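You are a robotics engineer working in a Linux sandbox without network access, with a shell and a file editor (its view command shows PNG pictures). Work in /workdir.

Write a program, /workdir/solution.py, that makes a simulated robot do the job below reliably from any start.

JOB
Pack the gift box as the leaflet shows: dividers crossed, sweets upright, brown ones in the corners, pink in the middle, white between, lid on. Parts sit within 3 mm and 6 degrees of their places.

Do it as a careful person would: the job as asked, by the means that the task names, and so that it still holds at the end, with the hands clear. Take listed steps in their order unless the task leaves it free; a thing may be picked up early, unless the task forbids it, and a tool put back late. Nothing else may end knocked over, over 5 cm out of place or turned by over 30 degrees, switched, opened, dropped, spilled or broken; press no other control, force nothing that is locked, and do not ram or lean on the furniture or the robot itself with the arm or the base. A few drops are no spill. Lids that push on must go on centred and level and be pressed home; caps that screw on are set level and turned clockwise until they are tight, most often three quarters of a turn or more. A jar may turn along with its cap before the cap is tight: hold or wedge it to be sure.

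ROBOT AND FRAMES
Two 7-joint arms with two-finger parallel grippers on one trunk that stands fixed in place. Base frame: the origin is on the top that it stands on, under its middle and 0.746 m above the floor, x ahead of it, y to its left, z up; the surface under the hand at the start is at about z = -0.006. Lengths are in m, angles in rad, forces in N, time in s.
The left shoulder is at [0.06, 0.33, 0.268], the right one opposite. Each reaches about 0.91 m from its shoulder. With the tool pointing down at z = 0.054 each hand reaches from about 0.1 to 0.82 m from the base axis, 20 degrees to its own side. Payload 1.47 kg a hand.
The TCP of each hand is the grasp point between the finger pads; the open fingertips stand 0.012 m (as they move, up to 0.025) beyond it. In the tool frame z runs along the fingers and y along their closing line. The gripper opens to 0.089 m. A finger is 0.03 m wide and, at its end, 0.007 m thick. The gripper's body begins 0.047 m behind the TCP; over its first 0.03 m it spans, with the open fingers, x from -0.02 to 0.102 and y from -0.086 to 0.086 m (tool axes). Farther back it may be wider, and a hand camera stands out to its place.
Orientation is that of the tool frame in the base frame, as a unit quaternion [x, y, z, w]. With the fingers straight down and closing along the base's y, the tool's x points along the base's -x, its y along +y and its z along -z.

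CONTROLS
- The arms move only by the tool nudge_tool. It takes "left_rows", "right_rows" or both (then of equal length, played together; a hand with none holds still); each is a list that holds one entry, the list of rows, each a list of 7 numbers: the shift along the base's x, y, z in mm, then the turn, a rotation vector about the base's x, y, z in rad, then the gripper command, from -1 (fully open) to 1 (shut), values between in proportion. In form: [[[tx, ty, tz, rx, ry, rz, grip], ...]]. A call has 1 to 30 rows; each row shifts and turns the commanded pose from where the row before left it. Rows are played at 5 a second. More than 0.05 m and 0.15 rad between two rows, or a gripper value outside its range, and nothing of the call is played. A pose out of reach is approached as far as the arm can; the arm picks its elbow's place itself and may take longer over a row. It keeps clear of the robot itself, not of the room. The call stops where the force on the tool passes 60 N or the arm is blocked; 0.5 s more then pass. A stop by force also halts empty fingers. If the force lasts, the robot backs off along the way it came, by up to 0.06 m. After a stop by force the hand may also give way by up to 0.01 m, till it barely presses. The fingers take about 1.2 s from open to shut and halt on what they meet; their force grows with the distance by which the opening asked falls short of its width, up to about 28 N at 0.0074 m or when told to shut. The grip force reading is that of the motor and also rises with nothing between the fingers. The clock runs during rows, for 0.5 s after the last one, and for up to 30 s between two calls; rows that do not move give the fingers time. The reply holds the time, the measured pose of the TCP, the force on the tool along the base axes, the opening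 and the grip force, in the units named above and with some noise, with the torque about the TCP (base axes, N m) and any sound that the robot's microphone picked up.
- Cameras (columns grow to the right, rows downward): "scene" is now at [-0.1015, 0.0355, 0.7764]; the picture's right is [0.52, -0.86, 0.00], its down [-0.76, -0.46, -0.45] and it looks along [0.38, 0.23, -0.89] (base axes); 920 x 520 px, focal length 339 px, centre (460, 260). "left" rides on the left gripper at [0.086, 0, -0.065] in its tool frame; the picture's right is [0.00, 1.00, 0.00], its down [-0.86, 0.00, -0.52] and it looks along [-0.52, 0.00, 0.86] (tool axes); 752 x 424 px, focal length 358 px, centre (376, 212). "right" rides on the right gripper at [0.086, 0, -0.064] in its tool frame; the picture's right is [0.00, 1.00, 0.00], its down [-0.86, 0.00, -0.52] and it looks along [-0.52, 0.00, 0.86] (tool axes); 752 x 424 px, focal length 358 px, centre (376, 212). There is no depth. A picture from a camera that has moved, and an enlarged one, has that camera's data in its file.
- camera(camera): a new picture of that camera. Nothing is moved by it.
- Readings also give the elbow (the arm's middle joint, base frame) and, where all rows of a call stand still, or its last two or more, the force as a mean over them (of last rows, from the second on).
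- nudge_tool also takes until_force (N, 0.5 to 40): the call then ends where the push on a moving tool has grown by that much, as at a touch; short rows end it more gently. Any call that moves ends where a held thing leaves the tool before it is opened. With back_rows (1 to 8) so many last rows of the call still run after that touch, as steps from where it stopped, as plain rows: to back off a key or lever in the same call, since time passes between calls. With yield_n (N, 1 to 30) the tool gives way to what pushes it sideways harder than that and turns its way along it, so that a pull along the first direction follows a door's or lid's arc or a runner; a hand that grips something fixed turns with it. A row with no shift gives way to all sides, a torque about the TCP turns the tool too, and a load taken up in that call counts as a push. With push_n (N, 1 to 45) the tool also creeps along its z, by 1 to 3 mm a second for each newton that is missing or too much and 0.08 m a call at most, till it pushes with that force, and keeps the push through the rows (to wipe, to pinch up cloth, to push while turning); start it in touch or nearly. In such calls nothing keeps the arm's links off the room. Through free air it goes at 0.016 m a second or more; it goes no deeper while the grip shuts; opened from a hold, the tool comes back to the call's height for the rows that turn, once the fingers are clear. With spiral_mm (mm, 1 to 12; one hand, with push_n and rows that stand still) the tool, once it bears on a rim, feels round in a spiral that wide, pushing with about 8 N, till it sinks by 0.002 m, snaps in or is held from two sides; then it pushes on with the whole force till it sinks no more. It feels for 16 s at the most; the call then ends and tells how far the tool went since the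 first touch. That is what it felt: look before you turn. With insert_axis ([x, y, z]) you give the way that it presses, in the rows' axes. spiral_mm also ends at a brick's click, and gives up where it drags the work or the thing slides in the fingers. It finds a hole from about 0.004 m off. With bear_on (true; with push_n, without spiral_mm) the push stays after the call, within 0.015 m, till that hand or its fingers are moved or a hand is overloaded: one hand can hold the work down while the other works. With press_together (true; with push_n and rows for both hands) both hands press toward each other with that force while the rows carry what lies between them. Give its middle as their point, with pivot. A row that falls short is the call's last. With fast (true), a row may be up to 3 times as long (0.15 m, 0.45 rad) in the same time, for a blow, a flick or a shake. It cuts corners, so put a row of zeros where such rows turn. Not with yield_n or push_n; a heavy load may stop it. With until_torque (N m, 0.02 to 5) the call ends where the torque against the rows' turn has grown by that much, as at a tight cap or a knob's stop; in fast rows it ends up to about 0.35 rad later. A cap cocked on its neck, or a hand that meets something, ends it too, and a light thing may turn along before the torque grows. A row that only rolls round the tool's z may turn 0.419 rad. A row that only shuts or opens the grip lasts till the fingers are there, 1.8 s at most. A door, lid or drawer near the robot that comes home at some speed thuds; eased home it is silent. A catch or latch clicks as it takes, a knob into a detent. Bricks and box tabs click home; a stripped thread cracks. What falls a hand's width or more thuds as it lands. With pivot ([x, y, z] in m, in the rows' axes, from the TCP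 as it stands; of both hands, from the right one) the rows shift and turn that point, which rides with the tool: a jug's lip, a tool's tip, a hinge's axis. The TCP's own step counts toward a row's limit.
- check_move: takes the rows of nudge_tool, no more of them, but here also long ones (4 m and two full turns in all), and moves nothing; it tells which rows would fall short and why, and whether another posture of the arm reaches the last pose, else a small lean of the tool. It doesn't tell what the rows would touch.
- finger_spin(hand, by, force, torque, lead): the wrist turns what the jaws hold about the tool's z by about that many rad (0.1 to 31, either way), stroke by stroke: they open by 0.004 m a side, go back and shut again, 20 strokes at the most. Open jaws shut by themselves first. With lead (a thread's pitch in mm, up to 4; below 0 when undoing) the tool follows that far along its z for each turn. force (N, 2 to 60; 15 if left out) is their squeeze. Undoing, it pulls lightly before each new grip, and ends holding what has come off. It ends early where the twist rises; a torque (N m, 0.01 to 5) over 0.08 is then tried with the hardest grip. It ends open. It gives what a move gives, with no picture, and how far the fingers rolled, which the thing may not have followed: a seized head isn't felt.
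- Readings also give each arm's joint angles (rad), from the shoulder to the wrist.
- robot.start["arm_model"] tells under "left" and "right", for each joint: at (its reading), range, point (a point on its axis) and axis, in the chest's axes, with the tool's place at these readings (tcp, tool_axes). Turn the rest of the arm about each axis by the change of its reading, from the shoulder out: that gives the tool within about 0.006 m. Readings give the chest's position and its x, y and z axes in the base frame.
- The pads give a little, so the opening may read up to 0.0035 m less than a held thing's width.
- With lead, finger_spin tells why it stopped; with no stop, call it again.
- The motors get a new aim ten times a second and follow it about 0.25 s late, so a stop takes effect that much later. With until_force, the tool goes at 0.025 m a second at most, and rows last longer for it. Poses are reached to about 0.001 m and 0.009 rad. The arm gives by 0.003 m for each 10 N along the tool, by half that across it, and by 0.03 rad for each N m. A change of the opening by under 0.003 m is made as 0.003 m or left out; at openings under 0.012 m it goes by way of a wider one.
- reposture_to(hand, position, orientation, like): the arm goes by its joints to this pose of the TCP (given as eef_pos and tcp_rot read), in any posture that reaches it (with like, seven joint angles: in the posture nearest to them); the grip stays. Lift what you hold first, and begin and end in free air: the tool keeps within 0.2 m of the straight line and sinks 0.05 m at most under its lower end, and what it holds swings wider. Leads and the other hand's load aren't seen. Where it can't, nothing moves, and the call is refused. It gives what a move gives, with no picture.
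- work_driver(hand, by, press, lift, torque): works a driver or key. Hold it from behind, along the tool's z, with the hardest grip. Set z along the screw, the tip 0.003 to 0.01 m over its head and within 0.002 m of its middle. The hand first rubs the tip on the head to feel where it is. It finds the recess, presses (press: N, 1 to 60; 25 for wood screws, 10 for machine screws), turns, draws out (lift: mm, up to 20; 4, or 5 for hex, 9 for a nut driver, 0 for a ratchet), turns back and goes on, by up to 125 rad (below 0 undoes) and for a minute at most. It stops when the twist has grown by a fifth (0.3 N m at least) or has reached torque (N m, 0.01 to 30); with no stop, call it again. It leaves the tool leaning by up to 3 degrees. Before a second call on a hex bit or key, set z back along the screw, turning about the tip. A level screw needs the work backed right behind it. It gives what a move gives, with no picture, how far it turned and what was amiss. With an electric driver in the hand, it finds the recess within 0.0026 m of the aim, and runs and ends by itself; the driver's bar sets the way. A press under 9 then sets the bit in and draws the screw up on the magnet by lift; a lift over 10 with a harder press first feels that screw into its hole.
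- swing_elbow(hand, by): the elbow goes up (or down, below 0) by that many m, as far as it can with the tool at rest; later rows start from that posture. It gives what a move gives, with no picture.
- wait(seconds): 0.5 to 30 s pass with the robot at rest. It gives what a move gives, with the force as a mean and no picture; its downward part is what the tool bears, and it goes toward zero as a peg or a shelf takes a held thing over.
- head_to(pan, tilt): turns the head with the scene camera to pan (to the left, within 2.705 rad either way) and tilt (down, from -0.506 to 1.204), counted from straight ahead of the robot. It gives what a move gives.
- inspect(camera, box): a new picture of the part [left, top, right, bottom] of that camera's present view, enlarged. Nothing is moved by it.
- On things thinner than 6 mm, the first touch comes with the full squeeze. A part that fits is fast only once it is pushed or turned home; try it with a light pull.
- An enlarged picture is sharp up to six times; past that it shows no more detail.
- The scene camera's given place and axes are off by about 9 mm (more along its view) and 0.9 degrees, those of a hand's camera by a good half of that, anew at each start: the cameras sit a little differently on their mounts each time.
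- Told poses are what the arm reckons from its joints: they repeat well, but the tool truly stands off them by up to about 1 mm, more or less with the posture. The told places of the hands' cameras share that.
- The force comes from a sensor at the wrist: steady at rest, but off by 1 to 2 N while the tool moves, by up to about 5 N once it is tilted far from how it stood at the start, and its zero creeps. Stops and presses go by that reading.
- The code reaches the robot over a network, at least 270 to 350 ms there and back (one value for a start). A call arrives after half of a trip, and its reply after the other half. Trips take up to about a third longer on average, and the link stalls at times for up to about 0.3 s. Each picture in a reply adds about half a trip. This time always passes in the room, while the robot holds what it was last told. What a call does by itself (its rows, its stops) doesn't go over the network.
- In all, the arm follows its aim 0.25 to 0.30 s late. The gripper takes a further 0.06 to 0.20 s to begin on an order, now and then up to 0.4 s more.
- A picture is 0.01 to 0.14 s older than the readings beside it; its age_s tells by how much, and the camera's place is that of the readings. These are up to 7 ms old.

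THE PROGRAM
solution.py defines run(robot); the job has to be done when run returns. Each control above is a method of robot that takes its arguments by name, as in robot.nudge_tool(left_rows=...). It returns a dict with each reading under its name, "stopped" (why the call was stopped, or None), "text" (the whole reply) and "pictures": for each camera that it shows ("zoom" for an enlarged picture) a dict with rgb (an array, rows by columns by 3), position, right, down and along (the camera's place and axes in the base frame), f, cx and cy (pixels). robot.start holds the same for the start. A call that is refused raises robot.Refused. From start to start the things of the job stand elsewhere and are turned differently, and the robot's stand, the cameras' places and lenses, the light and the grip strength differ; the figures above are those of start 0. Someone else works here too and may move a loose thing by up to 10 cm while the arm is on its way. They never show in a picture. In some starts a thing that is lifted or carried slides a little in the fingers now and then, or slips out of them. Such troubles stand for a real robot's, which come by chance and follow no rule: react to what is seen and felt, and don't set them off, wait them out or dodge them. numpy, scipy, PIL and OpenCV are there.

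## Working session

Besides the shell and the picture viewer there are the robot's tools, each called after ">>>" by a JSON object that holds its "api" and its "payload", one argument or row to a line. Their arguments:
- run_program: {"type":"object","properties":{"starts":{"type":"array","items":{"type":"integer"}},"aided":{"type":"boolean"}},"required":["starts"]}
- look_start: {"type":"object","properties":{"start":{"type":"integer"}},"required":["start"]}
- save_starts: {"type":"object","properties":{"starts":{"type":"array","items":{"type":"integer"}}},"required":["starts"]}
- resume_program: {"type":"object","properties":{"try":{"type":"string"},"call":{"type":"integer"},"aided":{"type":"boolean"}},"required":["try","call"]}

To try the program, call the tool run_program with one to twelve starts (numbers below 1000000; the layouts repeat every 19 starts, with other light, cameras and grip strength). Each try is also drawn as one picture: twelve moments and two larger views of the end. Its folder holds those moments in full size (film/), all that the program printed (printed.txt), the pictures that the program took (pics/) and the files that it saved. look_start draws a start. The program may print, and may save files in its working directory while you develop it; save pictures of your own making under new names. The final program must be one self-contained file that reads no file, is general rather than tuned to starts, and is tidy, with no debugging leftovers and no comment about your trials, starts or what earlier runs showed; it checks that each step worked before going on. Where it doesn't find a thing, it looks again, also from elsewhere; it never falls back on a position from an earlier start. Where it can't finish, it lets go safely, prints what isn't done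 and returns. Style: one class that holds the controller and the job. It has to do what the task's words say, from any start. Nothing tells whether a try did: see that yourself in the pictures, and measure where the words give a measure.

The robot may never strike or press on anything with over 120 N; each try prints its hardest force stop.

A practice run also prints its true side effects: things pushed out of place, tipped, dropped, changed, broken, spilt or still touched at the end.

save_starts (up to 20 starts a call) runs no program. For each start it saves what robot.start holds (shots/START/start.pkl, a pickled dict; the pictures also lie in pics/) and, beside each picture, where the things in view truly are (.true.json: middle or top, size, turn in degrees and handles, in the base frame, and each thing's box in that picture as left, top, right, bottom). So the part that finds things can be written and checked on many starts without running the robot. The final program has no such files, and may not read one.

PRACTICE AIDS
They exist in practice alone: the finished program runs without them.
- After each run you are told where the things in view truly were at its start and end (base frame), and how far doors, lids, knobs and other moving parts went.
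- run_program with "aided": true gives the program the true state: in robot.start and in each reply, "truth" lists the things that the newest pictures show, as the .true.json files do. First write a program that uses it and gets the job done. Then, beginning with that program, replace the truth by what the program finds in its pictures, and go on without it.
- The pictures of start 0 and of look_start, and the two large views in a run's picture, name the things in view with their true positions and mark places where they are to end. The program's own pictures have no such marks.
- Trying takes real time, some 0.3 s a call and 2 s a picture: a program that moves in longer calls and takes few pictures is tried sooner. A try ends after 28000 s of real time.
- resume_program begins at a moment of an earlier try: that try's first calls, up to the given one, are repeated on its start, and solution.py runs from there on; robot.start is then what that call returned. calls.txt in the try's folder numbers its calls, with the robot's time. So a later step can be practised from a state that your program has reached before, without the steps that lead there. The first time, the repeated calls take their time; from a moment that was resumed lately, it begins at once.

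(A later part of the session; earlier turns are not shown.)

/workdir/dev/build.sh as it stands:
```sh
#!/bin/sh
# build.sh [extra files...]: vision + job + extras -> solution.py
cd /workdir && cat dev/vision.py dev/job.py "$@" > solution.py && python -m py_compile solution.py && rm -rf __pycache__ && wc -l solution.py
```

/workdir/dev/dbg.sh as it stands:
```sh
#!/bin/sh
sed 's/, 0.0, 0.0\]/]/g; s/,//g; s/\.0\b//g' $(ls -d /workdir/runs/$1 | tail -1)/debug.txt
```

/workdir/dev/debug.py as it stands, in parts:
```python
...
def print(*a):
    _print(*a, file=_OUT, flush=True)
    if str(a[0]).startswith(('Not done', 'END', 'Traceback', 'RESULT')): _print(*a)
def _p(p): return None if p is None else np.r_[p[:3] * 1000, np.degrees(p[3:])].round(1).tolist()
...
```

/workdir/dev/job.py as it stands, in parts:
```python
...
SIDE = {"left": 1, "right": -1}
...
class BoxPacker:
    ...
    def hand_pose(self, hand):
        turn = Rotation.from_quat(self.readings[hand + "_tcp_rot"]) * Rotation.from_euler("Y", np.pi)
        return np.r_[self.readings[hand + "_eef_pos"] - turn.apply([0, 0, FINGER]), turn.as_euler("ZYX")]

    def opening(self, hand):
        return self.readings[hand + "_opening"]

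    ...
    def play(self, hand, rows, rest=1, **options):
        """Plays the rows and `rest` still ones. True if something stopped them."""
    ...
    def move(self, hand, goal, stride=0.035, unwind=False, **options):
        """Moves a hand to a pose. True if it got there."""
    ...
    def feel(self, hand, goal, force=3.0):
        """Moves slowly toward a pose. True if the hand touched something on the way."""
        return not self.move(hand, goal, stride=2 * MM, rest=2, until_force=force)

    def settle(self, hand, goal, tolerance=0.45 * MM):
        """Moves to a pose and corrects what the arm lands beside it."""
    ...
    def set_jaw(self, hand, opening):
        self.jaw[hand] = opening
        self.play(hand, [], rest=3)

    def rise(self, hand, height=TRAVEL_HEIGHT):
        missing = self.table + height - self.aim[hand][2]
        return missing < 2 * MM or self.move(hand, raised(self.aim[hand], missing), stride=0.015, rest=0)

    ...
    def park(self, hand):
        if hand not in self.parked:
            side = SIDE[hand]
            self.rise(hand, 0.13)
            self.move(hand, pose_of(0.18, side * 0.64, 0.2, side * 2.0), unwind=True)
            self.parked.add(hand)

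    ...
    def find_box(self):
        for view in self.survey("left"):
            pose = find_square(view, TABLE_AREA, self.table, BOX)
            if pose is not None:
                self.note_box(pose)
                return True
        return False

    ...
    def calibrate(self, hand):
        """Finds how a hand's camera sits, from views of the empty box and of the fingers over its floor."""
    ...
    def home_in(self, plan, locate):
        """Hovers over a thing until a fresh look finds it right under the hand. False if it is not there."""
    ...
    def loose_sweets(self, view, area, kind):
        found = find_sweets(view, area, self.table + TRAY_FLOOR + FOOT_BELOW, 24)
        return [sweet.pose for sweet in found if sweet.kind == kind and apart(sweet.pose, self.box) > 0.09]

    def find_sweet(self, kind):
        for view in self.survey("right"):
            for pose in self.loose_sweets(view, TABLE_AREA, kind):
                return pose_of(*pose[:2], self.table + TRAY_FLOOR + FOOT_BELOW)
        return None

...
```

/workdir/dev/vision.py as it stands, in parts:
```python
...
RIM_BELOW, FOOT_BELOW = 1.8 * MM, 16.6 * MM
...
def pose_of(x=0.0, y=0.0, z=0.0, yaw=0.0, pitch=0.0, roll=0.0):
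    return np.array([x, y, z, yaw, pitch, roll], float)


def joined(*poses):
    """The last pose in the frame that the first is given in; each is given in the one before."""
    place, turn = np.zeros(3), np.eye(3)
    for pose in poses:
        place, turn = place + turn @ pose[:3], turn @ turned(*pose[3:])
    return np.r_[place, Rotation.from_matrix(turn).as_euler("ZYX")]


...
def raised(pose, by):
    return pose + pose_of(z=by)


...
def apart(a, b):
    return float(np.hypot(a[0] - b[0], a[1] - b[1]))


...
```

```bash
cd /workdir && for s in 1 3 9 14; do echo start $s; grep '^T' runs/014_start$s/debug.txt; done | cut -c1-330
```

```text
start 1
T brown 0.01 31.0:32.0/2.0 30.5:32.0/2.9 30.0:32.0/5.4 29.5:32.0/5.6 29.0:32.0/8.1 28.5:32.0/8.0 28.0:32.0/10.7 27.5:32.0/13.2 27.0:31.7/13.4 26.5:31.7/15.8 26.0:31.7/16.2 25.5:31.7/16.0 25.0:31.7/18.6 24.5:31.7/21.7 24.0:32.0/19.0 23.5:32.0/27.2 23.0:32.0/27.3 22.5:32.0/22.9 22.0:32.0/24.8 21.5:32.0/25.1
T brown 0.016 31.0:30.2/0.1 30.5:30.2/0.1 30.0:29.5/0.1 29.5:29.5/0.3 29.0:29.5/1.7 28.5:29.5/2.2 28.0:29.5/3.4 27.5:29.5/5.3 27.0:29.9/5.1 26.5:29.9/7.5 26.0:29.5/8.1 25.5:29.5/10.4 25.0:29.5/13.0 24.5:29.5/12.9 24.0:29.5/16.2 23.5:29.5/16.5 23.0:29.5/16.7 22.5:29.5/21.9 22.0:29.5/23.9 21.5:29.5/27.8
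T brown 0.007 31.0:32.0/1.6 30.5:32.0/3.4 30.0:32.0/3.3 29.5:32.0/5.1 29.0:32.0/5.5 28.5:32.0/8.5 28.0:32.0/10.8 27.5:32.0/11.2 27.0:32.0/13.6 26.5:32.0/16.3 26.0:32.0/16.6 25.5:32.0/16.5 25.0:32.0/20.1 24.5:32.0/21.8 24.0:32.0/19.7 23.5:32.0/26.9 23.0:32.0/27.3 22.5:32.0/22.9 22.0:32.0/25.2 21.5:32.0/25.0
T brown 0.0145 31.0:31.7/0.0 30.5:30.2/0.1 30.0:30.2/0.0 29.5:29.5/0.0 29.0:29.5/0.2 28.5:28.4/0.0 28.0:28.4/0.0 27.5:27.7/0.1 27.0:27.7/0.1 26.5:26.3/0.0 26.0:26.3/0.1 25.5:25.6/0.2 25.0:25.6/0.0 24.5:24.5/0.0 24.0:24.5/0.1 23.5:23.8/0.0 23.0:23.8/0.1 22.5:22.3/0.2 22.0:22.3/0.1 21.5:21.6/0.2
T white 0.01 31.0:32.4/2.1!
T white 0.016 31.0:31.0/0.1 30.5:31.0/0.0 30.0:29.5/0.1 29.5:29.5/0.0 29.0:29.2/0.4 28.5:29.2/2.8 28.0:29.2/2.7 27.5:29.2/5.8 27.0:28.8/4.6 26.5:28.8/5.8 26.0:29.2/7.1 25.5:29.2/10.7 25.0:29.2/10.4 24.5:29.2/13.5 24.0:29.2/15.9 23.5:29.2/16.0 23.0:29.2/16.5 22.5:29.2/21.5 22.0:29.2/21.8 21.5:28.8/22.0
T white 0.007 31.0:32.4/2.2 30.5:32.4/2.5 30.0:32.4/4.9 29.5:32.4/5.2 29.0:32.4/5.0 28.5:32.4/8.0 28.0:32.4/11.3 27.5:32.4/10.6 27.0:32.4/13.4 26.5:32.0/15.9 26.0:32.0/16.1 25.5:32.0/16.2 25.0:32.0/19.2 24.5:32.0/21.9 24.0:32.0/26.8 23.5:32.0/27.5 23.0:32.0/27.3 22.5:32.0/22.2 22.0:32.0/24.6 21.5:32.0/24.7
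T white 0.0145 31.0:31.7/0.0 30.5:30.2/0.0 30.0:30.2/0.1 29.5:30.2/1.9 29.0:29.5/1.8 28.5:29.9/3.2 28.0:29.9/5.1 27.5:29.9/5.6 27.0:29.9/7.5 26.5:29.9/8.2 26.0:29.9/10.4 25.5:29.9/13.1 25.0:29.9/15.9 24.5:29.9/16.2 24.0:29.9/16.6 23.5:29.9/19.0 23.0:29.5/21.8 22.5:29.5/24.2 22.0:29.9/27.6 21.5:29.9/27.1
start 3
T brown 0.01 31.0:31.5/1.4 30.5:31.5/1.4 30.0:31.5/3.7 29.5:31.5/4.1 29.0:31.5/6.0 28.5:31.5/7.9 28.0:31.5/8.1 27.5:31.5/9.5 27.0:31.5/11.6 26.5:31.5/12.4 26.0:31.5/12.5 25.5:31.5/15.6 25.0:31.5/17.9 24.5:31.5/20.1 24.0:31.5/20.6 23.5:31.5/20.8 23.0:31.5/20.5 22.5:31.5/17.8 22.0:31.5/16.9 21.5:31.5/18.8
T brown 0.016 31.0:31.2/0.1 30.5:30.3/0.0 30.0:30.3/0.0 29.5:30.0/0.4 29.0:30.0/1.4 28.5:30.0/2.7 28.0:30.0/3.7 27.5:30.0/6.0 27.0:30.0/7.8 26.5:30.0/8.1 26.0:29.7/9.1 25.5:29.7/11.3 25.0:29.7/11.5 24.5:29.7/12.2 24.0:30.0/13.0 23.5:30.0/15.9 23.0:30.0/20.4 22.5:30.0/20.2 22.0:30.0/20.3 21.5:29.7/20.3
T brown 0.007 31.0:32.1/2.3!
T brown 0.0145 31.0:30.9/0.2 30.5:30.9/0.8 30.0:30.9/2.0 29.5:30.9/3.1 29.0:31.2/4.2 28.5:31.2/5.8 28.0:30.9/5.5 27.5:30.9/7.1 27.0:30.9/7.9 26.5:30.9/11.2 26.0:30.9/12.4 25.5:30.9/11.9 25.0:30.9/11.9 24.5:30.9/16.5 24.0:30.9/20.7 23.5:30.9/20.5 23.0:30.9/20.8 22.5:31.2/21.0 22.0:30.9/21.2 21.5:30.9/16.2
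T white 0.01 31.0:31.5/1.0 30.5:31.5/1.6 30.0:31.5/2.6 29.5:31.5/3.9 29.0:31.5/4.2 28.5:31.5/7.1 28.0:31.5/7.4 27.5:31.5/8.2 27.0:31.5/10.6 26.5:31.5/12.1 26.0:31.5/13.3 25.5:31.5/12.4 25.0:31.5/16.0 24.5:31.5/20.5 24.0:31.5/20.2 23.5:31.5/20.4 23.0:31.5/20.6 22.5:31.5/17.0 22.0:31.5/20.2 21.5:31.5/18.0
T white 0.016 31.0:31.5/0.3 30.5:31.5/1.4 30.0:31.5/2.8 29.5:31.5/3.9 29.0:31.5/5.8 28.5:31.5/7.2 28.0:31.2/7.9 27.5:31.2/7.6 27.0:31.2/11.0 26.5:31.2/12.7 26.0:31.2/12.0 25.5:31.2/14.5 25.0:31.5/16.0 24.5:31.5/20.5 24.0:31.5/20.8 23.5:31.5/19.9 23.0:31.2/20.1 22.5:31.2/21.2 22.0:31.2/16.8 21.5:31.2/19.0
T white 0.007 31.0:31.2/0.3 30.5:31.2/2.0 30.0:31.2/1.8 29.5:31.2/4.2 29.0:31.2/6.1 28.5:31.2/6.0 28.0:31.2/7.3 27.5:31.2/7.9 27.0:31.2/9.2 26.5:31.2/11.7 26.0:31.2/12.6 25.5:31.2/11.9 25.0:31.2/16.7 24.5:31.2/18.4 24.0:31.2/20.4 23.5:31.2/20.2 23.0:31.2/20.8 22.5:31.2/20.8 22.0:31.2/17.1 21.5:31.2/20.7
T pink 0.0145 31.0:30.9/0.0 30.5:30.9/0.1 30.0:30.3/1.5 29.5:30.0/0.9 29.0:29.7/1.5 28.5:29.1/2.0 28.0:28.8/2.2 27.5:28.8/3.4 27.0:28.5/3.8 26.5:28.5/3.8 26.0:27.6/5.2 25.5:27.6/5.4 25.0:26.7/5.2 24.5:26.4/5.9 24.0:26.1/6.6 23.5:25.5/7.1 23.0:25.2/5.8 22.5:24.9/6.7 22.0:24.9/7.2 21.5:24.0/6.9
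start 9
T brown 0.01 31.0:31.6/0.5 30.5:31.6/1.8 30.0:31.6/2.5 29.5:31.6/2.6 29.0:31.3/4.9 28.5:31.3/5.5 28.0:31.3/8.2 27.5:31.3/8.3 27.0:31.3/11.3 26.5:31.3/10.5 26.0:31.3/13.6 25.5:31.3/13.5 25.0:31.3/16.0 24.5:31.3/17.0 24.0:31.3/16.3 23.5:31.3/21.8 23.0:31.3/21.2 22.5:31.3/27.2 22.0:31.3/22.5 21.5:31.3/22.2
T brown 0.016 31.0:30.7/0.1 30.5:30.7/0.2 30.0:30.4/0.5 29.5:30.4/2.3 29.0:30.4/3.4 28.5:30.4/4.9 28.0:30.4/4.8 27.5:30.4/5.2 27.0:30.4/7.7 26.5:30.4/10.8 26.0:30.4/11.8 25.5:30.4/13.3 25.0:30.4/13.0 24.5:30.7/16.1 24.0:30.7/16.8 23.5:30.7/17.0 23.0:30.4/16.7 22.5:30.4/21.8 22.0:30.4/21.7 21.5:30.4/21.8
T brown 0.007 31.0:31.9/1.1 30.5:31.6/2.1 30.0:31.6/2.6 29.5:31.6/4.7 29.0:31.6/5.9 28.5:31.6/5.3 28.0:31.6/7.6 27.5:31.6/8.0 27.0:31.6/10.9 26.5:31.6/11.2 26.0:31.6/13.2 25.5:31.6/16.2 25.0:31.6/15.8 24.5:31.6/16.9 24.0:31.6/16.5 23.5:31.6/22.2 23.0:31.6/21.4 22.5:31.6/27.5 22.0:31.6/22.3 21.5:31.6/24.6
T brown 0.0145 31.0:30.7/0.1 30.5:30.4/0.3 30.0:30.4/0.4 29.5:30.4/2.0 29.0:30.4/2.3 28.5:30.4/5.4 28.0:30.4/6.0 27.5:30.4/5.7 27.0:30.7/8.1 26.5:30.7/10.4 26.0:30.4/10.1 25.5:30.4/11.0 25.0:30.4/13.7 24.5:30.4/13.6 24.0:30.4/16.5 23.5:30.4/16.7 23.0:30.4/18.5 22.5:30.4/21.8 22.0:30.7/19.8 21.5:30.7/27.7
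T white 0.01 31.0:31.9/1.5 30.5:31.9/3.1 30.0:31.9/2.8 29.5:31.9/5.0 29.0:31.9/4.9 28.5:31.9/7.1 28.0:31.9/8.5 27.5:31.9/10.7 27.0:31.9/10.6 26.5:31.9/13.1 26.0:31.9/13.3 25.5:31.9/16.0 25.0:31.9/16.4 24.5:31.9/16.5 24.0:31.9/22.1 23.5:31.9/21.1 23.0:31.9/27.2 22.5:31.9/22.4 22.0:31.9/22.5 21.5:31.9/25.2
T white 0.016 31.0:31.3/0.1 30.5:30.4/0.0 30.0:30.4/0.0 29.5:29.3/0.1 29.0:29.6/0.3 28.5:29.6/2.5 28.0:29.6/2.6 27.5:29.6/5.0 27.0:29.6/6.0 26.5:29.6/7.9 26.0:29.3/6.8 25.5:29.3/10.5 25.0:29.6/10.3 24.5:29.6/13.0 24.0:29.6/14.2 23.5:29.3/13.7 23.0:29.3/15.4 22.5:29.3/17.9 22.0:29.3/18.9 21.5:29.6/21.2
T white 0.007 31.0:31.9/1.3 30.5:31.9/1.9 30.0:31.9/3.5 29.5:31.9/4.9 29.0:31.9/5.1 28.5:31.9/7.7 28.0:31.9/8.2 27.5:31.9/10.9 27.0:31.9/10.6 26.5:31.9/13.4 26.0:31.9/13.8 25.5:31.9/16.8 25.0:31.9/16.9 24.5:31.9/17.3 24.0:31.9/21.4 23.5:31.9/21.9 23.0:31.9/19.0 22.5:31.9/27.8 22.0:31.9/22.6 21.5:31.9/25.2
T white 0.0145 31.0:31.3/0.0 30.5:30.4/0.3 30.0:30.4/0.0 29.5:30.4/2.0 29.0:30.4/3.0 28.5:30.4/5.1 28.0:30.4/5.2 27.5:30.4/5.7 27.0:30.7/8.1 26.5:30.7/10.6 26.0:30.7/11.2 25.5:30.7/13.5 25.0:30.7/13.4 24.5:30.7/16.6 24.0:30.7/16.3 23.5:30.4/16.7 23.0:30.4/17.2 22.5:30.4/21.4 22.0:30.4/24.0 21.5:30.7/22.1
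start 14
T brown 0.01 31.0:31.7/2.0 30.5:31.7/2.1 30.0:31.7/2.6 29.5:31.7/4.0 29.0:31.7/5.8 28.5:31.7/7.4 28.0:32.0/8.4 27.5:32.0/10.8 27.0:31.7/9.9 26.5:31.7/11.7 26.0:31.7/13.2 25.5:31.7/13.8 25.0:31.7/16.5 24.5:31.7/17.2 24.0:31.7/17.1 23.5:31.7/19.8 23.0:31.7/22.1 22.5:31.7/25.1 22.0:32.0/22.3 21.5:31.4/23.2
T brown 0.016 31.0:31.4/0.0 30.5:30.0/0.0 30.0:30.0/0.2 29.5:29.7/0.8 29.0:29.7/0.2 28.5:29.7/2.4 28.0:29.7/2.9 27.5:29.7/4.8 27.0:29.7/5.0 26.5:29.7/5.5 26.0:29.7/8.5 25.5:29.7/7.5 25.0:29.7/10.8 24.5:29.7/11.2 24.0:29.0/12.7 23.5:29.0/14.2 23.0:29.0/14.2 22.5:29.0/16.0 22.0:29.0/16.3 21.5:29.7/17.0
T brown 0.007 31.0:31.7/0.3 30.5:31.7/1.5 30.0:31.7/2.7 29.5:31.7/2.9 29.0:31.7/4.6 28.5:31.7/4.8 28.0:31.7/7.9 27.5:31.7/8.5 27.0:31.7/8.6 26.5:31.7/11.1 26.0:31.7/10.9 25.5:31.7/13.3 25.0:31.7/14.3 24.5:31.7/16.3 24.0:31.7/16.7 23.5:31.7/16.7 23.0:31.7/21.5 22.5:31.7/21.9 22.0:31.7/22.4 21.5:31.7/27.1
T brown 0.0145 31.0:30.7/0.2 30.5:30.7/0.2 30.0:30.0/0.3 29.5:30.0/0.2 29.0:30.0/1.9 28.5:30.0/3.0 28.0:30.0/4.9 27.5:30.0/5.9 27.0:29.7/7.2 26.5:29.7/8.1 26.0:29.7/7.8 25.5:29.7/11.0 25.0:29.7/11.1 24.5:29.0/12.8 24.0:29.7/15.1 23.5:29.7/13.0 23.0:29.7/16.5 22.5:29.7/16.6 22.0:29.0/17.9 21.5:29.0/16.9
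T white 0.01 31.0:31.4/0.3 30.5:31.4/1.8 30.0:31.4/2.7 29.5:31.4/2.9 29.0:31.4/4.7 28.5:31.4/5.3 28.0:31.4/7.8 27.5:31.4/8.2 27.0:31.4/8.3 26.5:31.4/10.9 26.0:31.4/11.3 25.5:31.4/13.9 25.0:31.4/14.1 24.5:31.4/16.9 24.0:31.4/17.4 23.5:31.4/16.8 23.0:31.4/19.1 22.5:31.4/21.1 22.0:31.4/24.2 21.5:31.4/21.9
T white 0.016 31.0:30.7/0.1 30.5:30.7/0.0 30.0:30.4/0.7 29.5:30.4/2.2 29.0:30.4/3.4 28.5:30.4/5.7 28.0:30.4/5.7 27.5:30.0/5.0 27.0:30.0/7.5 26.5:30.4/8.4 26.0:30.4/8.3 25.5:30.4/10.9 25.0:30.4/11.1 24.5:30.4/13.9 24.0:30.4/16.4 23.5:30.4/16.7 23.0:30.4/16.5 22.5:30.4/16.4 22.0:30.4/21.6 21.5:30.0/21.6
T white 0.007 31.0:32.0/2.2 30.5:32.0/2.5 30.0:32.0/5.1 29.5:32.0/5.1 29.0:32.0/5.3 28.5:32.0/8.4 28.0:32.0/8.5 27.5:32.0/8.4 27.0:32.0/10.9 26.5:32.0/13.7 26.0:32.0/14.4 25.5:32.0/13.4 25.0:32.0/16.2 24.5:32.0/16.7 24.0:32.0/17.2 23.5:32.0/19.1 23.0:32.0/22.4 22.5:32.0/22.5 22.0:32.0/24.6 21.5:32.0/25.1
T white 0.0145 31.0:31.7/0.2 30.5:30.4/0.0 30.0:30.4/0.0 29.5:30.0/1.5 29.0:30.0/2.4 28.5:30.0/2.5 28.0:30.0/5.6 27.5:30.0/5.6 27.0:30.0/8.1 26.5:30.4/8.2 26.0:30.4/10.8 25.5:30.0/10.3 25.0:30.0/11.2 24.5:30.0/13.6 24.0:30.0/13.9 23.5:30.0/16.3 23.0:30.0/16.6 22.5:30.0/16.6 22.0:30.4/19.9 21.5:30.4/22.2
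```

```bash
cd /workdir
cat > dev/x4.py <<'EOF'
def _main(j):
    j.robot.head_to(pan=0.0, tilt=1.1)
    for hand in SIDE: j.move(hand, np.r_[0.35, j.aim[hand][1], 0.28, j.aim[hand][3:]])
    j.find_box(); h = 'right'; KIND = 'pink'
    j.calibrate(h) or j.calibrate(h)
    s = j.find_sweet(KIND); s[3] = -.3
    plan = SimpleNamespace(hand=h, thing=s, grip=pose_of(z=.016 - FOOT_BELOW))
    def loc(v, near):
        f = j.loose_sweets(v, (*near[:2], .055), KIND)
        return pose_of(*min(f, key=lambda p: apart(p, near))[:3], near[3]) if f else None
    for tips, ask in ((.009, 30), (.009, 29.5), (.009, 29)):
        out = []
        for k in range(4):
            j.jaw[h] = .044; plan.thing[3] -= .13
            if not j.home_in(plan, loc): break
            j.settle(h, joined(plan.thing, pose_of(z=tips - FOOT_BELOW)))
            rd = lambda: '%.1f/%.1f%s' % (j.opening(h) * 1000, j.readings[h + '_grasp_force'], '!' if j.readings['stopped'] else '')
            j.set_jaw(h, .034); j.set_jaw(h, ask / 1000); out.append(rd())
            g = j.aim[h].copy()
            j.move(h, raised(g, .03), stride=.006); out.append(rd())
            j.move(h, raised(g, .03) + pose_of(y=.03)); j.move(h, raised(g, .03)); out.append(rd())
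            j.move(h, raised(g, .001), stride=.006, rest=2)
            j.set_jaw(h, .044); out.append('|')
        print('T', tips, ask, ' '.join(out))
    j.rise(h); j.park(h); j.robot.head_to(pan=2.7, tilt=-.5)
EOF
dev/build.sh dev/debug.py dev/x4.py
```

```text
1126 solution.py
```

>>> {"api": "run_program", "payload": {
  "starts": [3,9,13,18,20,22,28,32,33,37,41,47],
  "aided": true
}}

```text
start 3: the program ran to its end; ended at 331 s after 186 calls; force stops 0; side effects: sweet strawberry1 broken; picture: runs/015_start3/film.png
truly, at the start (base frame, m): 
truly, at the end (base frame, m): 
END t 327.3 calls 186

start 9: the program ran to its end; ended at 332 s after 189 calls; force stops 0; side effects: sweet strawberry1 broken; picture: runs/015_start9/film.png
truly, at the start (base frame, m): 
truly, at the end (base frame, m): 
END t 329.1 calls 189

start 13: the program ran to its end; ended at 351 s after 192 calls; force stops 0; side effects: none; picture: runs/015_start13/film.png
truly, at the start (base frame, m): 
truly, at the end (base frame, m): 
END t 348.1 calls 192

start 18: the program ran to its end; ended at 278 s after 151 calls; force stops 0; side effects: sweet strawberry1 broken; picture: runs/015_start18/film.png
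truly, at the start (base frame, m): 
truly, at the end (base frame, m): gift box middle [0.334, 0.046, 0.019], turned -76.0 degrees; chocolate sweet middle [0.244, -0.112, 0.018], turned 122.0 degrees; chocolate sweet middle [0.219, -0.171, 0.018], turned 169.0 degrees; chocolate sweet middle [0.194, -0.23, 0.018], turned -144.0 degrees; chocolate sweet middle [0.303, -0.137, 0.018], turned -97.0 degrees; coconut sweet middle [0.278, -0.196, 0.018], turned -50.0 degrees; coconut sweet middle [0.253, -0.255, 0.018], turned -3.0 degrees; coconut sweet middle [0.362, -0.162, 0.018], turned 44.0 degrees; coconut sweet middle [0.337, -0.221, 0.018], turned 91.0 degrees; strawberry sweet middle [0.319, -0.275, 0.018], turned 137.0 degrees; gift box lid middle [0.511, 0.436, 0.019], turned -163.0 degrees; spiked wheel middle [0.216, -0.918, 0.006], turned -27.0 degrees
END t 274.4 calls 151

start 20: the program ran to its end; ended at 314 s after 179 calls; force stops 0; side effects: none; picture: runs/015_start20/film.png
truly, at the start (base frame, m): 
truly, at the end (base frame, m): gift box middle [0.364, 0.045, 0.016], turned -4.0 degrees; chocolate sweet middle [0.199, -0.113, 0.015], turned 138.0 degrees; chocolate sweet middle [0.191, -0.176, 0.015], turned -175.0 degrees; chocolate sweet middle [0.183, -0.24, 0.015], turned -128.0 degrees; chocolate sweet middle [0.263, -0.121, 0.015], turned -81.0 degrees; coconut sweet middle [0.255, -0.184, 0.015], turned -34.0 degrees; coconut sweet middle [0.247, -0.248, 0.015], turned 13.0 degrees; coconut sweet middle [0.326, -0.128, 0.015], turned 60.0 degrees; coconut sweet middle [0.318, -0.192, 0.015], turned 107.0 degrees; strawberry sweet middle [0.313, -0.255, 0.015], turned 154.0 degrees; gift box lid middle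 [0.464, 0.441, 0.016], turned 77.0 degrees; spiked wheel middle [0.334, -0.941, 0.003], turned -21.0 degrees
END t 310.8 calls 179

start 22: the program ran to its end; ended at 314 s after 184 calls; force stops 0; side effects: sweet strawberry1 broken; picture: runs/015_start22/film.png
truly, at the start (base frame, m): 
truly, at the end (base frame, m): 
END t 310.8 calls 184

start 28: the program ran to its end; ended at 336 s after 184 calls; force stops 0; side effects: none; picture: runs/015_start28/film.png
truly, at the start (base frame, m): 
truly, at the end (base frame, m): 
END t 332.9 calls 184

start 32: the program ran to its end; ended at 314 s after 174 calls; force stops 0; side effects: none; picture: runs/015_start32/film.png
truly, at the start (base frame, m): 
truly, at the end (base frame, m): 
END t 310.8 calls 174

start 33: the program ran to its end; ended at 311 s after 175 calls; force stops 0; side effects: sweet strawberry1 broken; picture: runs/015_start33/film.png
truly, at the start (base frame, m): 
truly, at the end (base frame, m): 
END t 307.8 calls 175

start 37: the program ran to its end; ended at 326 s after 181 calls; force stops 0; side effects: sweet strawberry1 broken; picture: runs/015_start37/film.png
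truly, at the start (base frame, m): 
truly, at the end (base frame, m): 
END t 323.1 calls 181

start 41: the program ran to its end; ended at 314 s after 179 calls; force stops 0; side effects: sweet strawberry1 broken; picture: runs/015_start41/film.png
truly, at the start (base frame, m): 
truly, at the end (base frame, m): 
END t 310.1 calls 179

start 47: the program ran to its end; ended at 309 s after 171 calls; force stops 0; side effects: sweet strawberry1 broken; picture: runs/015_start47/film.png
truly, at the start (base frame, m): 
truly, at the end (base frame, m): 
END t 305.8 calls 171
```

```bash
cd /workdir && for d in runs/015_start*; do echo $d; grep -E '^T|FAILED' $d/debug.txt; done | cut -c1-200
```

```text
runs/015_start13
<< FAILED calibrate call 16
T 0.009 30 30.8/1.2 30.8/1.0 30.8/0.8 | 30.4/2.7 30.4/2.5 30.4/3.0 | 31.3/1.8 31.3/1.5 31.3/1.8 | 31.3/1.6 31.3/2.0 31.3/2.4 |
T 0.009 29.5 30.8/1.5 30.4/1.5 30.4/1.0 | 30.8/2.7 30.8/2.4 30.8/2.5 | 30.8/2.7 30.8/2.8 30.8/2.6 | 30.8/2.1 30.8/2.4 30.8/1.5 |
T 0.009 29 34.0/0.9! 29.2/0.5 29.2/0.2 | 29.7/0.7 29.7/0.7 29.7/0.7 | 29.7/0.4! 29.7/1.0 29.7/0.3 | 29.7/0.2 29.7/0.1 29.7/0.1 |
runs/015_start18
T 0.009 30 30.2/0.9 30.2/1.1 30.2/0.5 | 32.8/0.9! 29.9/0.1 29.9/0.0 | 29.9/0.1 29.9/0.1 29.9/0.1 | 29.9/0.1 29.9/0.0 29.9/0.1 |
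T 0.009 29.5 29.9/0.0 29.9/0.1 29.9/0.0 | 29.9/0.2 29.9/0.1 29.9/0.0 | 29.9/0.1 29.9/0.1 29.9/0.0 | 29.9/0.6 29.9/0.0 29.9/0.5 |
<< FAILED home_in call 148
T 0.009 29 29.2/0.6 29.2/0.7 29.2/1.2 | 29.2/0.0! 29.2/0.2 29.2/0.2 |
runs/015_start20
T 0.009 30 31.6/2.8 31.6/2.7 31.6/2.8 | 31.6/2.0 31.6/2.5 31.6/2.3 | 30.8/1.6 30.8/0.9 30.8/1.5 | 31.2/3.2 31.2/2.7 31.2/2.7 |
T 0.009 29.5 31.2/4.0 31.2/3.3 31.2/3.6 | 31.2/4.6 31.2/4.2 31.2/4.5 | 30.4/2.0 30.4/2.6 30.4/2.8 | 31.2/3.0 31.2/3.2 31.2/3.3 |
T 0.009 29 31.2/5.2 31.2/5.3 31.2/5.4 | 31.2/4.3 31.2/3.8 31.2/4.1 | 30.4/2.9! 30.4/2.5 30.4/2.8 | 30.8/5.2 30.8/5.4 30.8/4.9 |
runs/015_start22
T 0.009 30 30.8/1.5 30.8/1.6 30.8/1.5 | 30.4/0.2! 30.4/0.0 30.4/0.1 | 30.4/0.0 30.4/0.0 30.4/0.1 | 30.4/0.1 30.4/0.1 30.4/0.1 |
T 0.009 29.5 29.6/0.1 29.6/0.0 29.6/0.0 | 29.6/0.0 29.6/0.0 29.6/0.0 | 29.6/0.0 29.6/0.0 29.6/0.0 | 29.6/0.1 29.6/0.1 29.6/0.1 |
T 0.009 29 28.9/0.1! 28.9/0.1 28.9/0.0 | 28.9/0.5 28.9/0.4 28.9/0.1 | 29.3/0.0 29.3/0.0 29.3/0.1 | 29.3/0.1 29.3/0.3 29.3/0.1 |
runs/015_start28
T 0.009 30 31.3/2.0 31.3/1.9 31.3/2.0 | 31.6/3.0 31.6/3.5 31.6/3.0 | 31.3/2.6 31.3/2.5 31.3/2.3 | 30.7/2.1 30.7/2.0 30.7/2.0 |
T 0.009 29.5 31.3/3.3 31.3/2.8 31.3/2.7 | 31.3/3.2 31.3/3.0 31.3/2.9 | 31.3/2.6 31.3/2.8 31.3/2.8 | 30.4/1.5 30.4/1.6 30.4/2.4 |
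T 0.009 29 31.3/3.0 31.3/2.8 31.3/3.1 | 31.3/3.9 31.3/2.9 31.3/3.4 | 30.7/3.8 30.7/4.3 30.7/4.0 | 30.4/2.3 30.4/2.1 30.4/2.2 |
runs/015_start3
T 0.009 30 30.9/1.4 30.9/1.4 30.9/1.1 | 30.9/1.9 30.9/1.5 30.9/2.3 | 30.3/0.1! 29.7/0.1 29.7/0.1 | 29.7/0.0 29.7/0.0 29.7/0.0 |
T 0.009 29.5 29.7/0.0 29.7/0.2 29.7/0.0 | 29.7/0.0 29.7/0.2 29.7/0.1 | 29.7/0.1 29.7/0.0 29.7/0.0 | 30.0/0.3 30.0/0.1 30.0/0.1 |
T 0.009 29 29.7/0.9 29.7/1.2 29.7/1.2 | 29.1/2.4 29.1/2.4 29.1/1.9 | 29.7/1.6 29.7/0.9 29.7/1.2 | 29.7/2.8 29.7/2.7 29.7/2.3 |
runs/015_start32
T 0.009 30 30.8/1.5 30.8/1.1 30.8/0.8 | 30.8/3.7 30.8/4.0 30.8/4.3 | 31.5/2.4 31.5/2.7 31.5/2.4 | 31.5/2.4 31.5/1.5 31.5/2.0 |
T 0.009 29.5 31.1/0.7! 30.4/1.6 30.4/1.4 | 30.8/2.7 30.8/2.7 30.8/2.4 | 31.1/2.7 31.1/2.7 31.1/2.7 | 31.1/2.2 31.1/2.7 31.1/2.6 |
T 0.009 29 33.6/1.1! 30.1/1.4 30.1/1.5 | 30.8/2.7 30.8/3.1 30.8/3.0 | 30.8/2.9 30.8/2.6 30.8/2.8 | 30.8/2.7 30.8/3.0 30.8/2.1 |
runs/015_start33
T 0.009 30 30.4/0.6 30.4/0.3 30.4/0.0 | 29.4/0.1! 29.4/0.2 29.4/0.1 | 29.4/0.0 29.4/0.2 29.4/0.0 | 29.4/0.1 29.4/0.0 29.4/0.1 |
T 0.009 29.5 29.4/0.1 29.4/0.1 29.4/0.2 | 29.4/0.0 29.4/0.0 29.4/0.0 | 30.1/0.4 30.1/0.6 30.1/0.2 | 30.1/0.3 30.1/0.8 30.1/0.9 |
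<< FAILED home_in call 172
T 0.009 29 29.1/1.0 29.1/0.3 29.1/0.6 | 28.8/1.8 28.5/1.6 28.5/1.7 | 29.1/0.1! 29.1/0.0 29.1/0.0 |
runs/015_start37
T 0.009 30 30.4/0.8 30.0/0.3 30.4/0.5 | 39.3/0.3! 30.4/0.1! 30.4/0.1 | 30.4/0.0 30.4/0.0 30.4/0.0 | 30.4/0.1 30.4/0.0 30.4/0.1 |
T 0.009 29.5 29.7/0.0 29.7/0.1 29.7/0.1 | 29.7/0.0 29.7/0.0 29.7/0.1 | 29.7/0.3 29.7/0.1 29.7/0.5 | 29.7/0.1 29.7/0.4 30.0/0.0 |
T 0.009 29 29.0/0.6 29.0/0.6 29.0/0.6 | 29.0/0.4 29.0/0.9 29.0/0.2 | 29.7/0.4 29.7/0.8 29.7/1.1 | 29.0/2.2 29.0/1.8 29.0/1.7 |
runs/015_start41
T 0.009 30 30.3/0.8 30.3/0.9 30.3/0.2 | 30.0/0.0! 30.0/0.0 30.0/0.1 | 30.0/0.1 30.0/0.1 30.0/0.1 | 30.0/0.1 30.0/0.1 30.0/0.0 |
T 0.009 29.5 29.2/0.2 29.2/0.0 29.2/0.1 | 29.2/0.1 29.2/0.0 29.2/0.0 | 29.2/0.1 29.2/0.1 29.2/0.1 | 29.2/0.2 29.2/0.3 29.2/0.1 |
<< FAILED home_in call 176
T 0.009 29 30.0/2.0! 29.2/0.6 29.2/0.4 | 29.6/0.4 29.6/0.3 29.6/0.4 | 38.1/0.5! 29.2/0.2 29.2/0.9 |
runs/015_start47
T 0.009 30 30.8/1.1 30.8/1.2 30.8/0.8 | 30.0/0.0! 30.0/0.1 30.0/0.0 | 30.0/0.0 30.0/0.2 30.0/0.1 | 30.0/0.0 30.0/0.0 30.0/0.1 |
T 0.009 29.5 30.0/0.0 30.0/0.1 30.0/0.0 | 30.0/0.1 30.0/0.0 30.0/0.1 | 30.0/0.0 30.0/0.1 30.0/0.0 | 30.0/0.0 30.0/0.1 30.0/0.1 |
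<< FAILED home_in call 168
T 0.009 29 29.6/0.9 29.3/0.8 29.3/1.1 | 29.3/3.0 29.3/2.8 29.3/2.8 | 37.6/1.0! 28.9/0.2 28.9/0.1 |
runs/015_start9
T 0.009 30 31.3/2.3 31.3/2.1 31.3/1.6 | 31.3/3.2 31.3/2.4 31.3/2.5 | 30.7/2.6 30.7/2.5 30.7/2.8 | 30.7/0.0! 29.9/0.1 29.9/0.0 |
T 0.009 29.5 29.9/0.8 29.9/0.9 29.9/0.9 | 30.4/0.8 30.4/0.9 30.4/1.1 | 30.4/0.4 30.4/0.4 30.4/0.4 | 29.6/0.7 29.6/1.0 29.6/1.3 |
T 0.009 29 29.9/0.8! 29.6/1.1 29.6/1.5 | 29.3/0.5! 29.3/1.1 29.3/0.9 | 29.6/0.8 29.6/0.6 29.6/0.3 | 29.3/0.1 29.3/0.2 29.3/0.3 |
```

```bash
cd /workdir && for s in 37 18 22; do echo == $s; dev/dbg.sh 015_start$s | sed -n '9,30p' | cut -c1-130; done; sed -n '20,50p' runs/015_start37/calls.txt | tr '\n' ';'; ls runs/015_start37/pics | head -30
```

```text
== 37
   look 4 call 19 scene survey
>> home_in [] call 19 t 48.7
   look 5 call 21 right home_in
   look 6 call 23 right home_in
    settle [0.6 0.2 0.4 -0.3 0.2 0.1]
>> home_in [] call 34 t 76.1
   look 7 call 37 right home_in
    settle [-0.5 -0.4 0.2 -0.3 -0 -0.1]
   STOPPED call 43 stopped in row 3 (right hand): the held thing left the tool; the commanded pose is now the measured one
   STOPPED call 44 stopped in row 4 (right hand): the held thing left the tool; the commanded pose is now the measured one
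   SHORT call 44 right [311.6 -278.6 42.2 -32.1] [311.7 -278.3 29.2 -32.4]
>> home_in [] call 48 t 98.9
   look 8 call 51 right home_in
    settle [0.3 -0.2 0.2 0.2 0.1 -0]
>> home_in [] call 62 t 122.1
   look 9 call 65 right home_in
    settle [0.1 0.4 0.3 0.2 0.1 -0]
T 0.009 30 30.4/0.8 30/0.3 30.4/0.5 | 39.3/0.3! 30.4/0.1! 30.4/0.1 | 30.4/0 30.4/0 30.4/0 | 30.4/0.1 30.4/0 30.4/0.1 |
>> home_in [] call 76 t 145.3
   look 10 call 79 right home_in
    settle [0.1 -0.1 -0.4 -0.1 0.1 -0.1]
>> home_in [] call 88 t 165.9
== 18
   look 4 call 19 scene survey
>> home_in [] call 19 t 49.2
   look 5 call 21 right home_in
   look 6 call 23 right home_in
    settle [0.2 0.3 -0.4 0.2 -0 0]
>> home_in [] call 33 t 74.8
   look 7 call 36 right home_in
    settle [0 0.2 -0.1 -0.2 -0 0]
   STOPPED call 40 stopped in row 3 (right hand): the held thing left the tool; the commanded pose is now the measured one
>> home_in [] call 45 t 95.4
   look 8 call 48 right home_in
    settle [-0 0.4 -0.5 -0.3 -0 0]
>> home_in [] call 59 t 118.6
   look 9 call 62 right home_in
    settle [0.4 0.3 0.1 -0 -0.1 0]
T 0.009 30 30.2/0.9 30.2/1.1 30.2/0.5 | 32.8/0.9! 29.9/0.1 29.9/0 | 29.9/0.1 29.9/0.1 29.9/0.1 | 29.9/0.1 29.9/0 29.9/0.1 |
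>> home_in [] call 73 t 141.8
   look 10 call 76 right home_in
    settle [-0.1 0.2 0.2 -0.2 -0.1 0.1]
>> home_in [] call 85 t 162.1
   look 11 call 88 right home_in
    settle [-0.3 -0.4 0.4 -0.1 -0 0.2]
== 22
   look 4 call 18 scene survey
>> home_in [] call 18 t 45.6
   look 5 call 20 right home_in
   look 6 call 22 right home_in
    settle [-0.1 -0.3 -0.1 -0.1 -0.1 -0.1]
>> home_in [] call 32 t 70.3
   look 7 call 35 right home_in
    settle [0.3 -0.3 -0 0.2 -0 -0.1]
   STOPPED call 40 stopped in row 3 (right hand): the held thing left the tool; the commanded pose is now the measured one
>> home_in [] call 45 t 91.4
   look 8 call 48 right home_in
    settle [0 0.4 0.3 0.1 -0 -0.1]
>> home_in [] call 58 t 111.8
   look 9 call 61 right home_in
    settle [0.1 -0.3 -0.4 -0 0.1 -0.2]
T 0.009 30 30.8/1.5 30.8/1.6 30.8/1.5 | 30.4/0.2! 30.4/0 30.4/0.1 | 30.4/0 30.4/0 30.4/0.1 | 30.4/0.1 30.4/0.1 30.4/0.1 |
>> home_in [] call 71 t 132.3
   look 10 call 74 right home_in
    settle [-0.2 -0.4 -0.4 0.3 -0 -0.3]
>> home_in [] call 85 t 154.5
   look 11 call 88 right home_in
    settle [0.5 -0.1 -0.1 0 0 -0.2]
20 54.4 s nudge_tool;21 54.7 s camera;22 56.5 s nudge_tool;23 56.8 s camera;24 59.3 s nudge_tool;25 60.8 s nudge_tool;26 62.3 s nudge_tool;27 63.8 s nudge_tool;28 65.5 s nudge_tool;29 67.0 s nudge_tool;30 69.3 s nudge_tool;31 70.6 s nudge_tool;32 71.8 s nudge_tool;33 74.2 s nudge_tool;34 76.1 s nudge_tool;35 78.0 s nudge_tool;36 79.6 s nudge_tool;37 79.9 s camera;38 82.4 s nudge_tool;39 83.8 s nudge_tool;40 85.3 s nudge_tool;41 86.8 s nudge_tool;42 88.8 s nudge_tool;43 90.8 s nudge_tool;44 92.2 s nudge_tool;45 93.5 s nudge_tool;46 94.8 s nudge_tool;47 97.0 s nudge_tool;48 98.9 s nudge_tool;49 100.8 s nudge_tool;50 102.2 s nudge_tool;000_left.json
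000_left.png
000_right.json
000_right.png
000_scene.json
000_scene.png
007_zoom.json
007_zoom.png
011_right.json
011_right.png
013_right.json
013_right.png
019_right.json
019_right.png
024_zoom.json
024_zoom.png
027_right.json
027_right.png
029_right.json
029_right.png
047_right.json
047_right.png
065_right.json
065_right.png
082_right.json
082_right.png
099_right.json
099_right.png
113_right.json
113_right.png
```

```bash
cd /workdir
python - <<'EOF'
s=open('dev/x4.py').read()
s=s.replace("for tips, ask in ((.009, 30), (.009, 29.5), (.009, 29)):","""j.jaw[h] = .044; j.home_in(plan, loc)
    g = joined(plan.thing, pose_of(z=-FOOT_BELOW - .0016))
    j.move(h, raised(g, .006), stride=.015); j.feel(h, raised(g, -.006), 1.5); j.play(h, [], rest=2)
    print('T floor', round((j.hand_pose(h)[2] - g[2]) * 1000, 2), j.readings[h + '_ft_force'], _p(g))
    for tips, ask in ((.016, 28.7), (.017, 28), (.015, 28.5)):""")
open('dev/x4.py','w').write(s)
EOF
dev/build.sh dev/debug.py dev/x4.py
```

```text
1130 solution.py
```

>>> {"api": "run_program", "payload": {
  "starts": [3,9,13,18,22,28,32,33,37,41,47],
  "aided": true
}}

```text
start 3: the program ran to its end; ended at 332 s after 188 calls; force stops 0; side effects: sweet strawberry1 broken; picture: runs/016_start3/film.png
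truly, at the start (base frame, m): 
truly, at the end (base frame, m): 
END t 328.3 calls 188

start 9: the program ran to its end; ended at 312 s after 176 calls; force stops 0; side effects: sweet strawberry1 broken; picture: runs/016_start9/film.png
truly, at the start (base frame, m): 
truly, at the end (base frame, m): 
END t 308.6 calls 176

start 13: the program ran to its end; ended at 323 s after 178 calls; force stops 0; side effects: sweet strawberry1 broken; picture: runs/016_start13/film.png
truly, at the start (base frame, m): 
truly, at the end (base frame, m): 
END t 319.9 calls 178

start 18: the program ran to its end; ended at 314 s after 174 calls; force stops 0; side effects: none; picture: runs/016_start18/film.png
truly, at the start (base frame, m): 
truly, at the end (base frame, m): gift box middle [0.334, 0.046, 0.019], turned -76.0 degrees; chocolate sweet middle [0.244, -0.112, 0.018], turned 122.0 degrees; chocolate sweet middle [0.219, -0.171, 0.018], turned 169.0 degrees; chocolate sweet middle [0.194, -0.23, 0.018], turned -144.0 degrees; chocolate sweet middle [0.303, -0.137, 0.018], turned -97.0 degrees; coconut sweet middle [0.278, -0.196, 0.018], turned -50.0 degrees; coconut sweet middle [0.253, -0.255, 0.018], turned -3.0 degrees; coconut sweet middle [0.362, -0.162, 0.018], turned 44.0 degrees; coconut sweet middle [0.337, -0.221, 0.018], turned 91.0 degrees; strawberry sweet middle [0.314, -0.279, 0.018], turned 138.0 degrees; gift box lid middle [0.511, 0.436, 0.019], turned -163.0 degrees; spiked wheel middle [0.216, -0.918, 0.006], turned -27.0 degrees
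END t 310.3 calls 174

start 22: the program ran to its end; ended at 308 s after 181 calls; force stops 0; side effects: sweet strawberry1 broken; picture: runs/016_start22/film.png
truly, at the start (base frame, m): 
truly, at the end (base frame, m): 
END t 304.5 calls 181

start 28: the program ran to its end; ended at 327 s after 180 calls; force stops 0; side effects: none; picture: runs/016_start28/film.png
truly, at the start (base frame, m): 
truly, at the end (base frame, m): 
END t 323.8 calls 180

start 32: the program ran to its end; ended at 309 s after 173 calls; force stops 0; side effects: none; picture: runs/016_start32/film.png
truly, at the start (base frame, m): 
truly, at the end (base frame, m): 
END t 306.1 calls 173

start 33: the program ran to its end; ended at 311 s after 177 calls; force stops 0; side effects: sweet strawberry1 broken; picture: runs/016_start33/film.png
truly, at the start (base frame, m): 
truly, at the end (base frame, m): 
END t 308.1 calls 177

start 37: the program ran to its end; ended at 339 s after 191 calls; force stops 0; side effects: sweet strawberry1 broken; picture: runs/016_start37/film.png
truly, at the start (base frame, m): 
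truly, at the end (base frame, m): 
END t 336.2 calls 191

start 41: the program ran to its end; ended at 330 s after 187 calls; force stops 0; side effects: sweet strawberry1 broken; picture: runs/016_start41/film.png
truly, at the start (base frame, m): 
truly, at the end (base frame, m): 
END t 326.8 calls 187

start 47: the program ran to its end; ended at 307 s after 171 calls; force stops 0; side effects: sweet strawberry1 broken; picture: runs/016_start47/film.png
truly, at the start (base frame, m): 
truly, at the end (base frame, m): 
END t 303.7 calls 171
```

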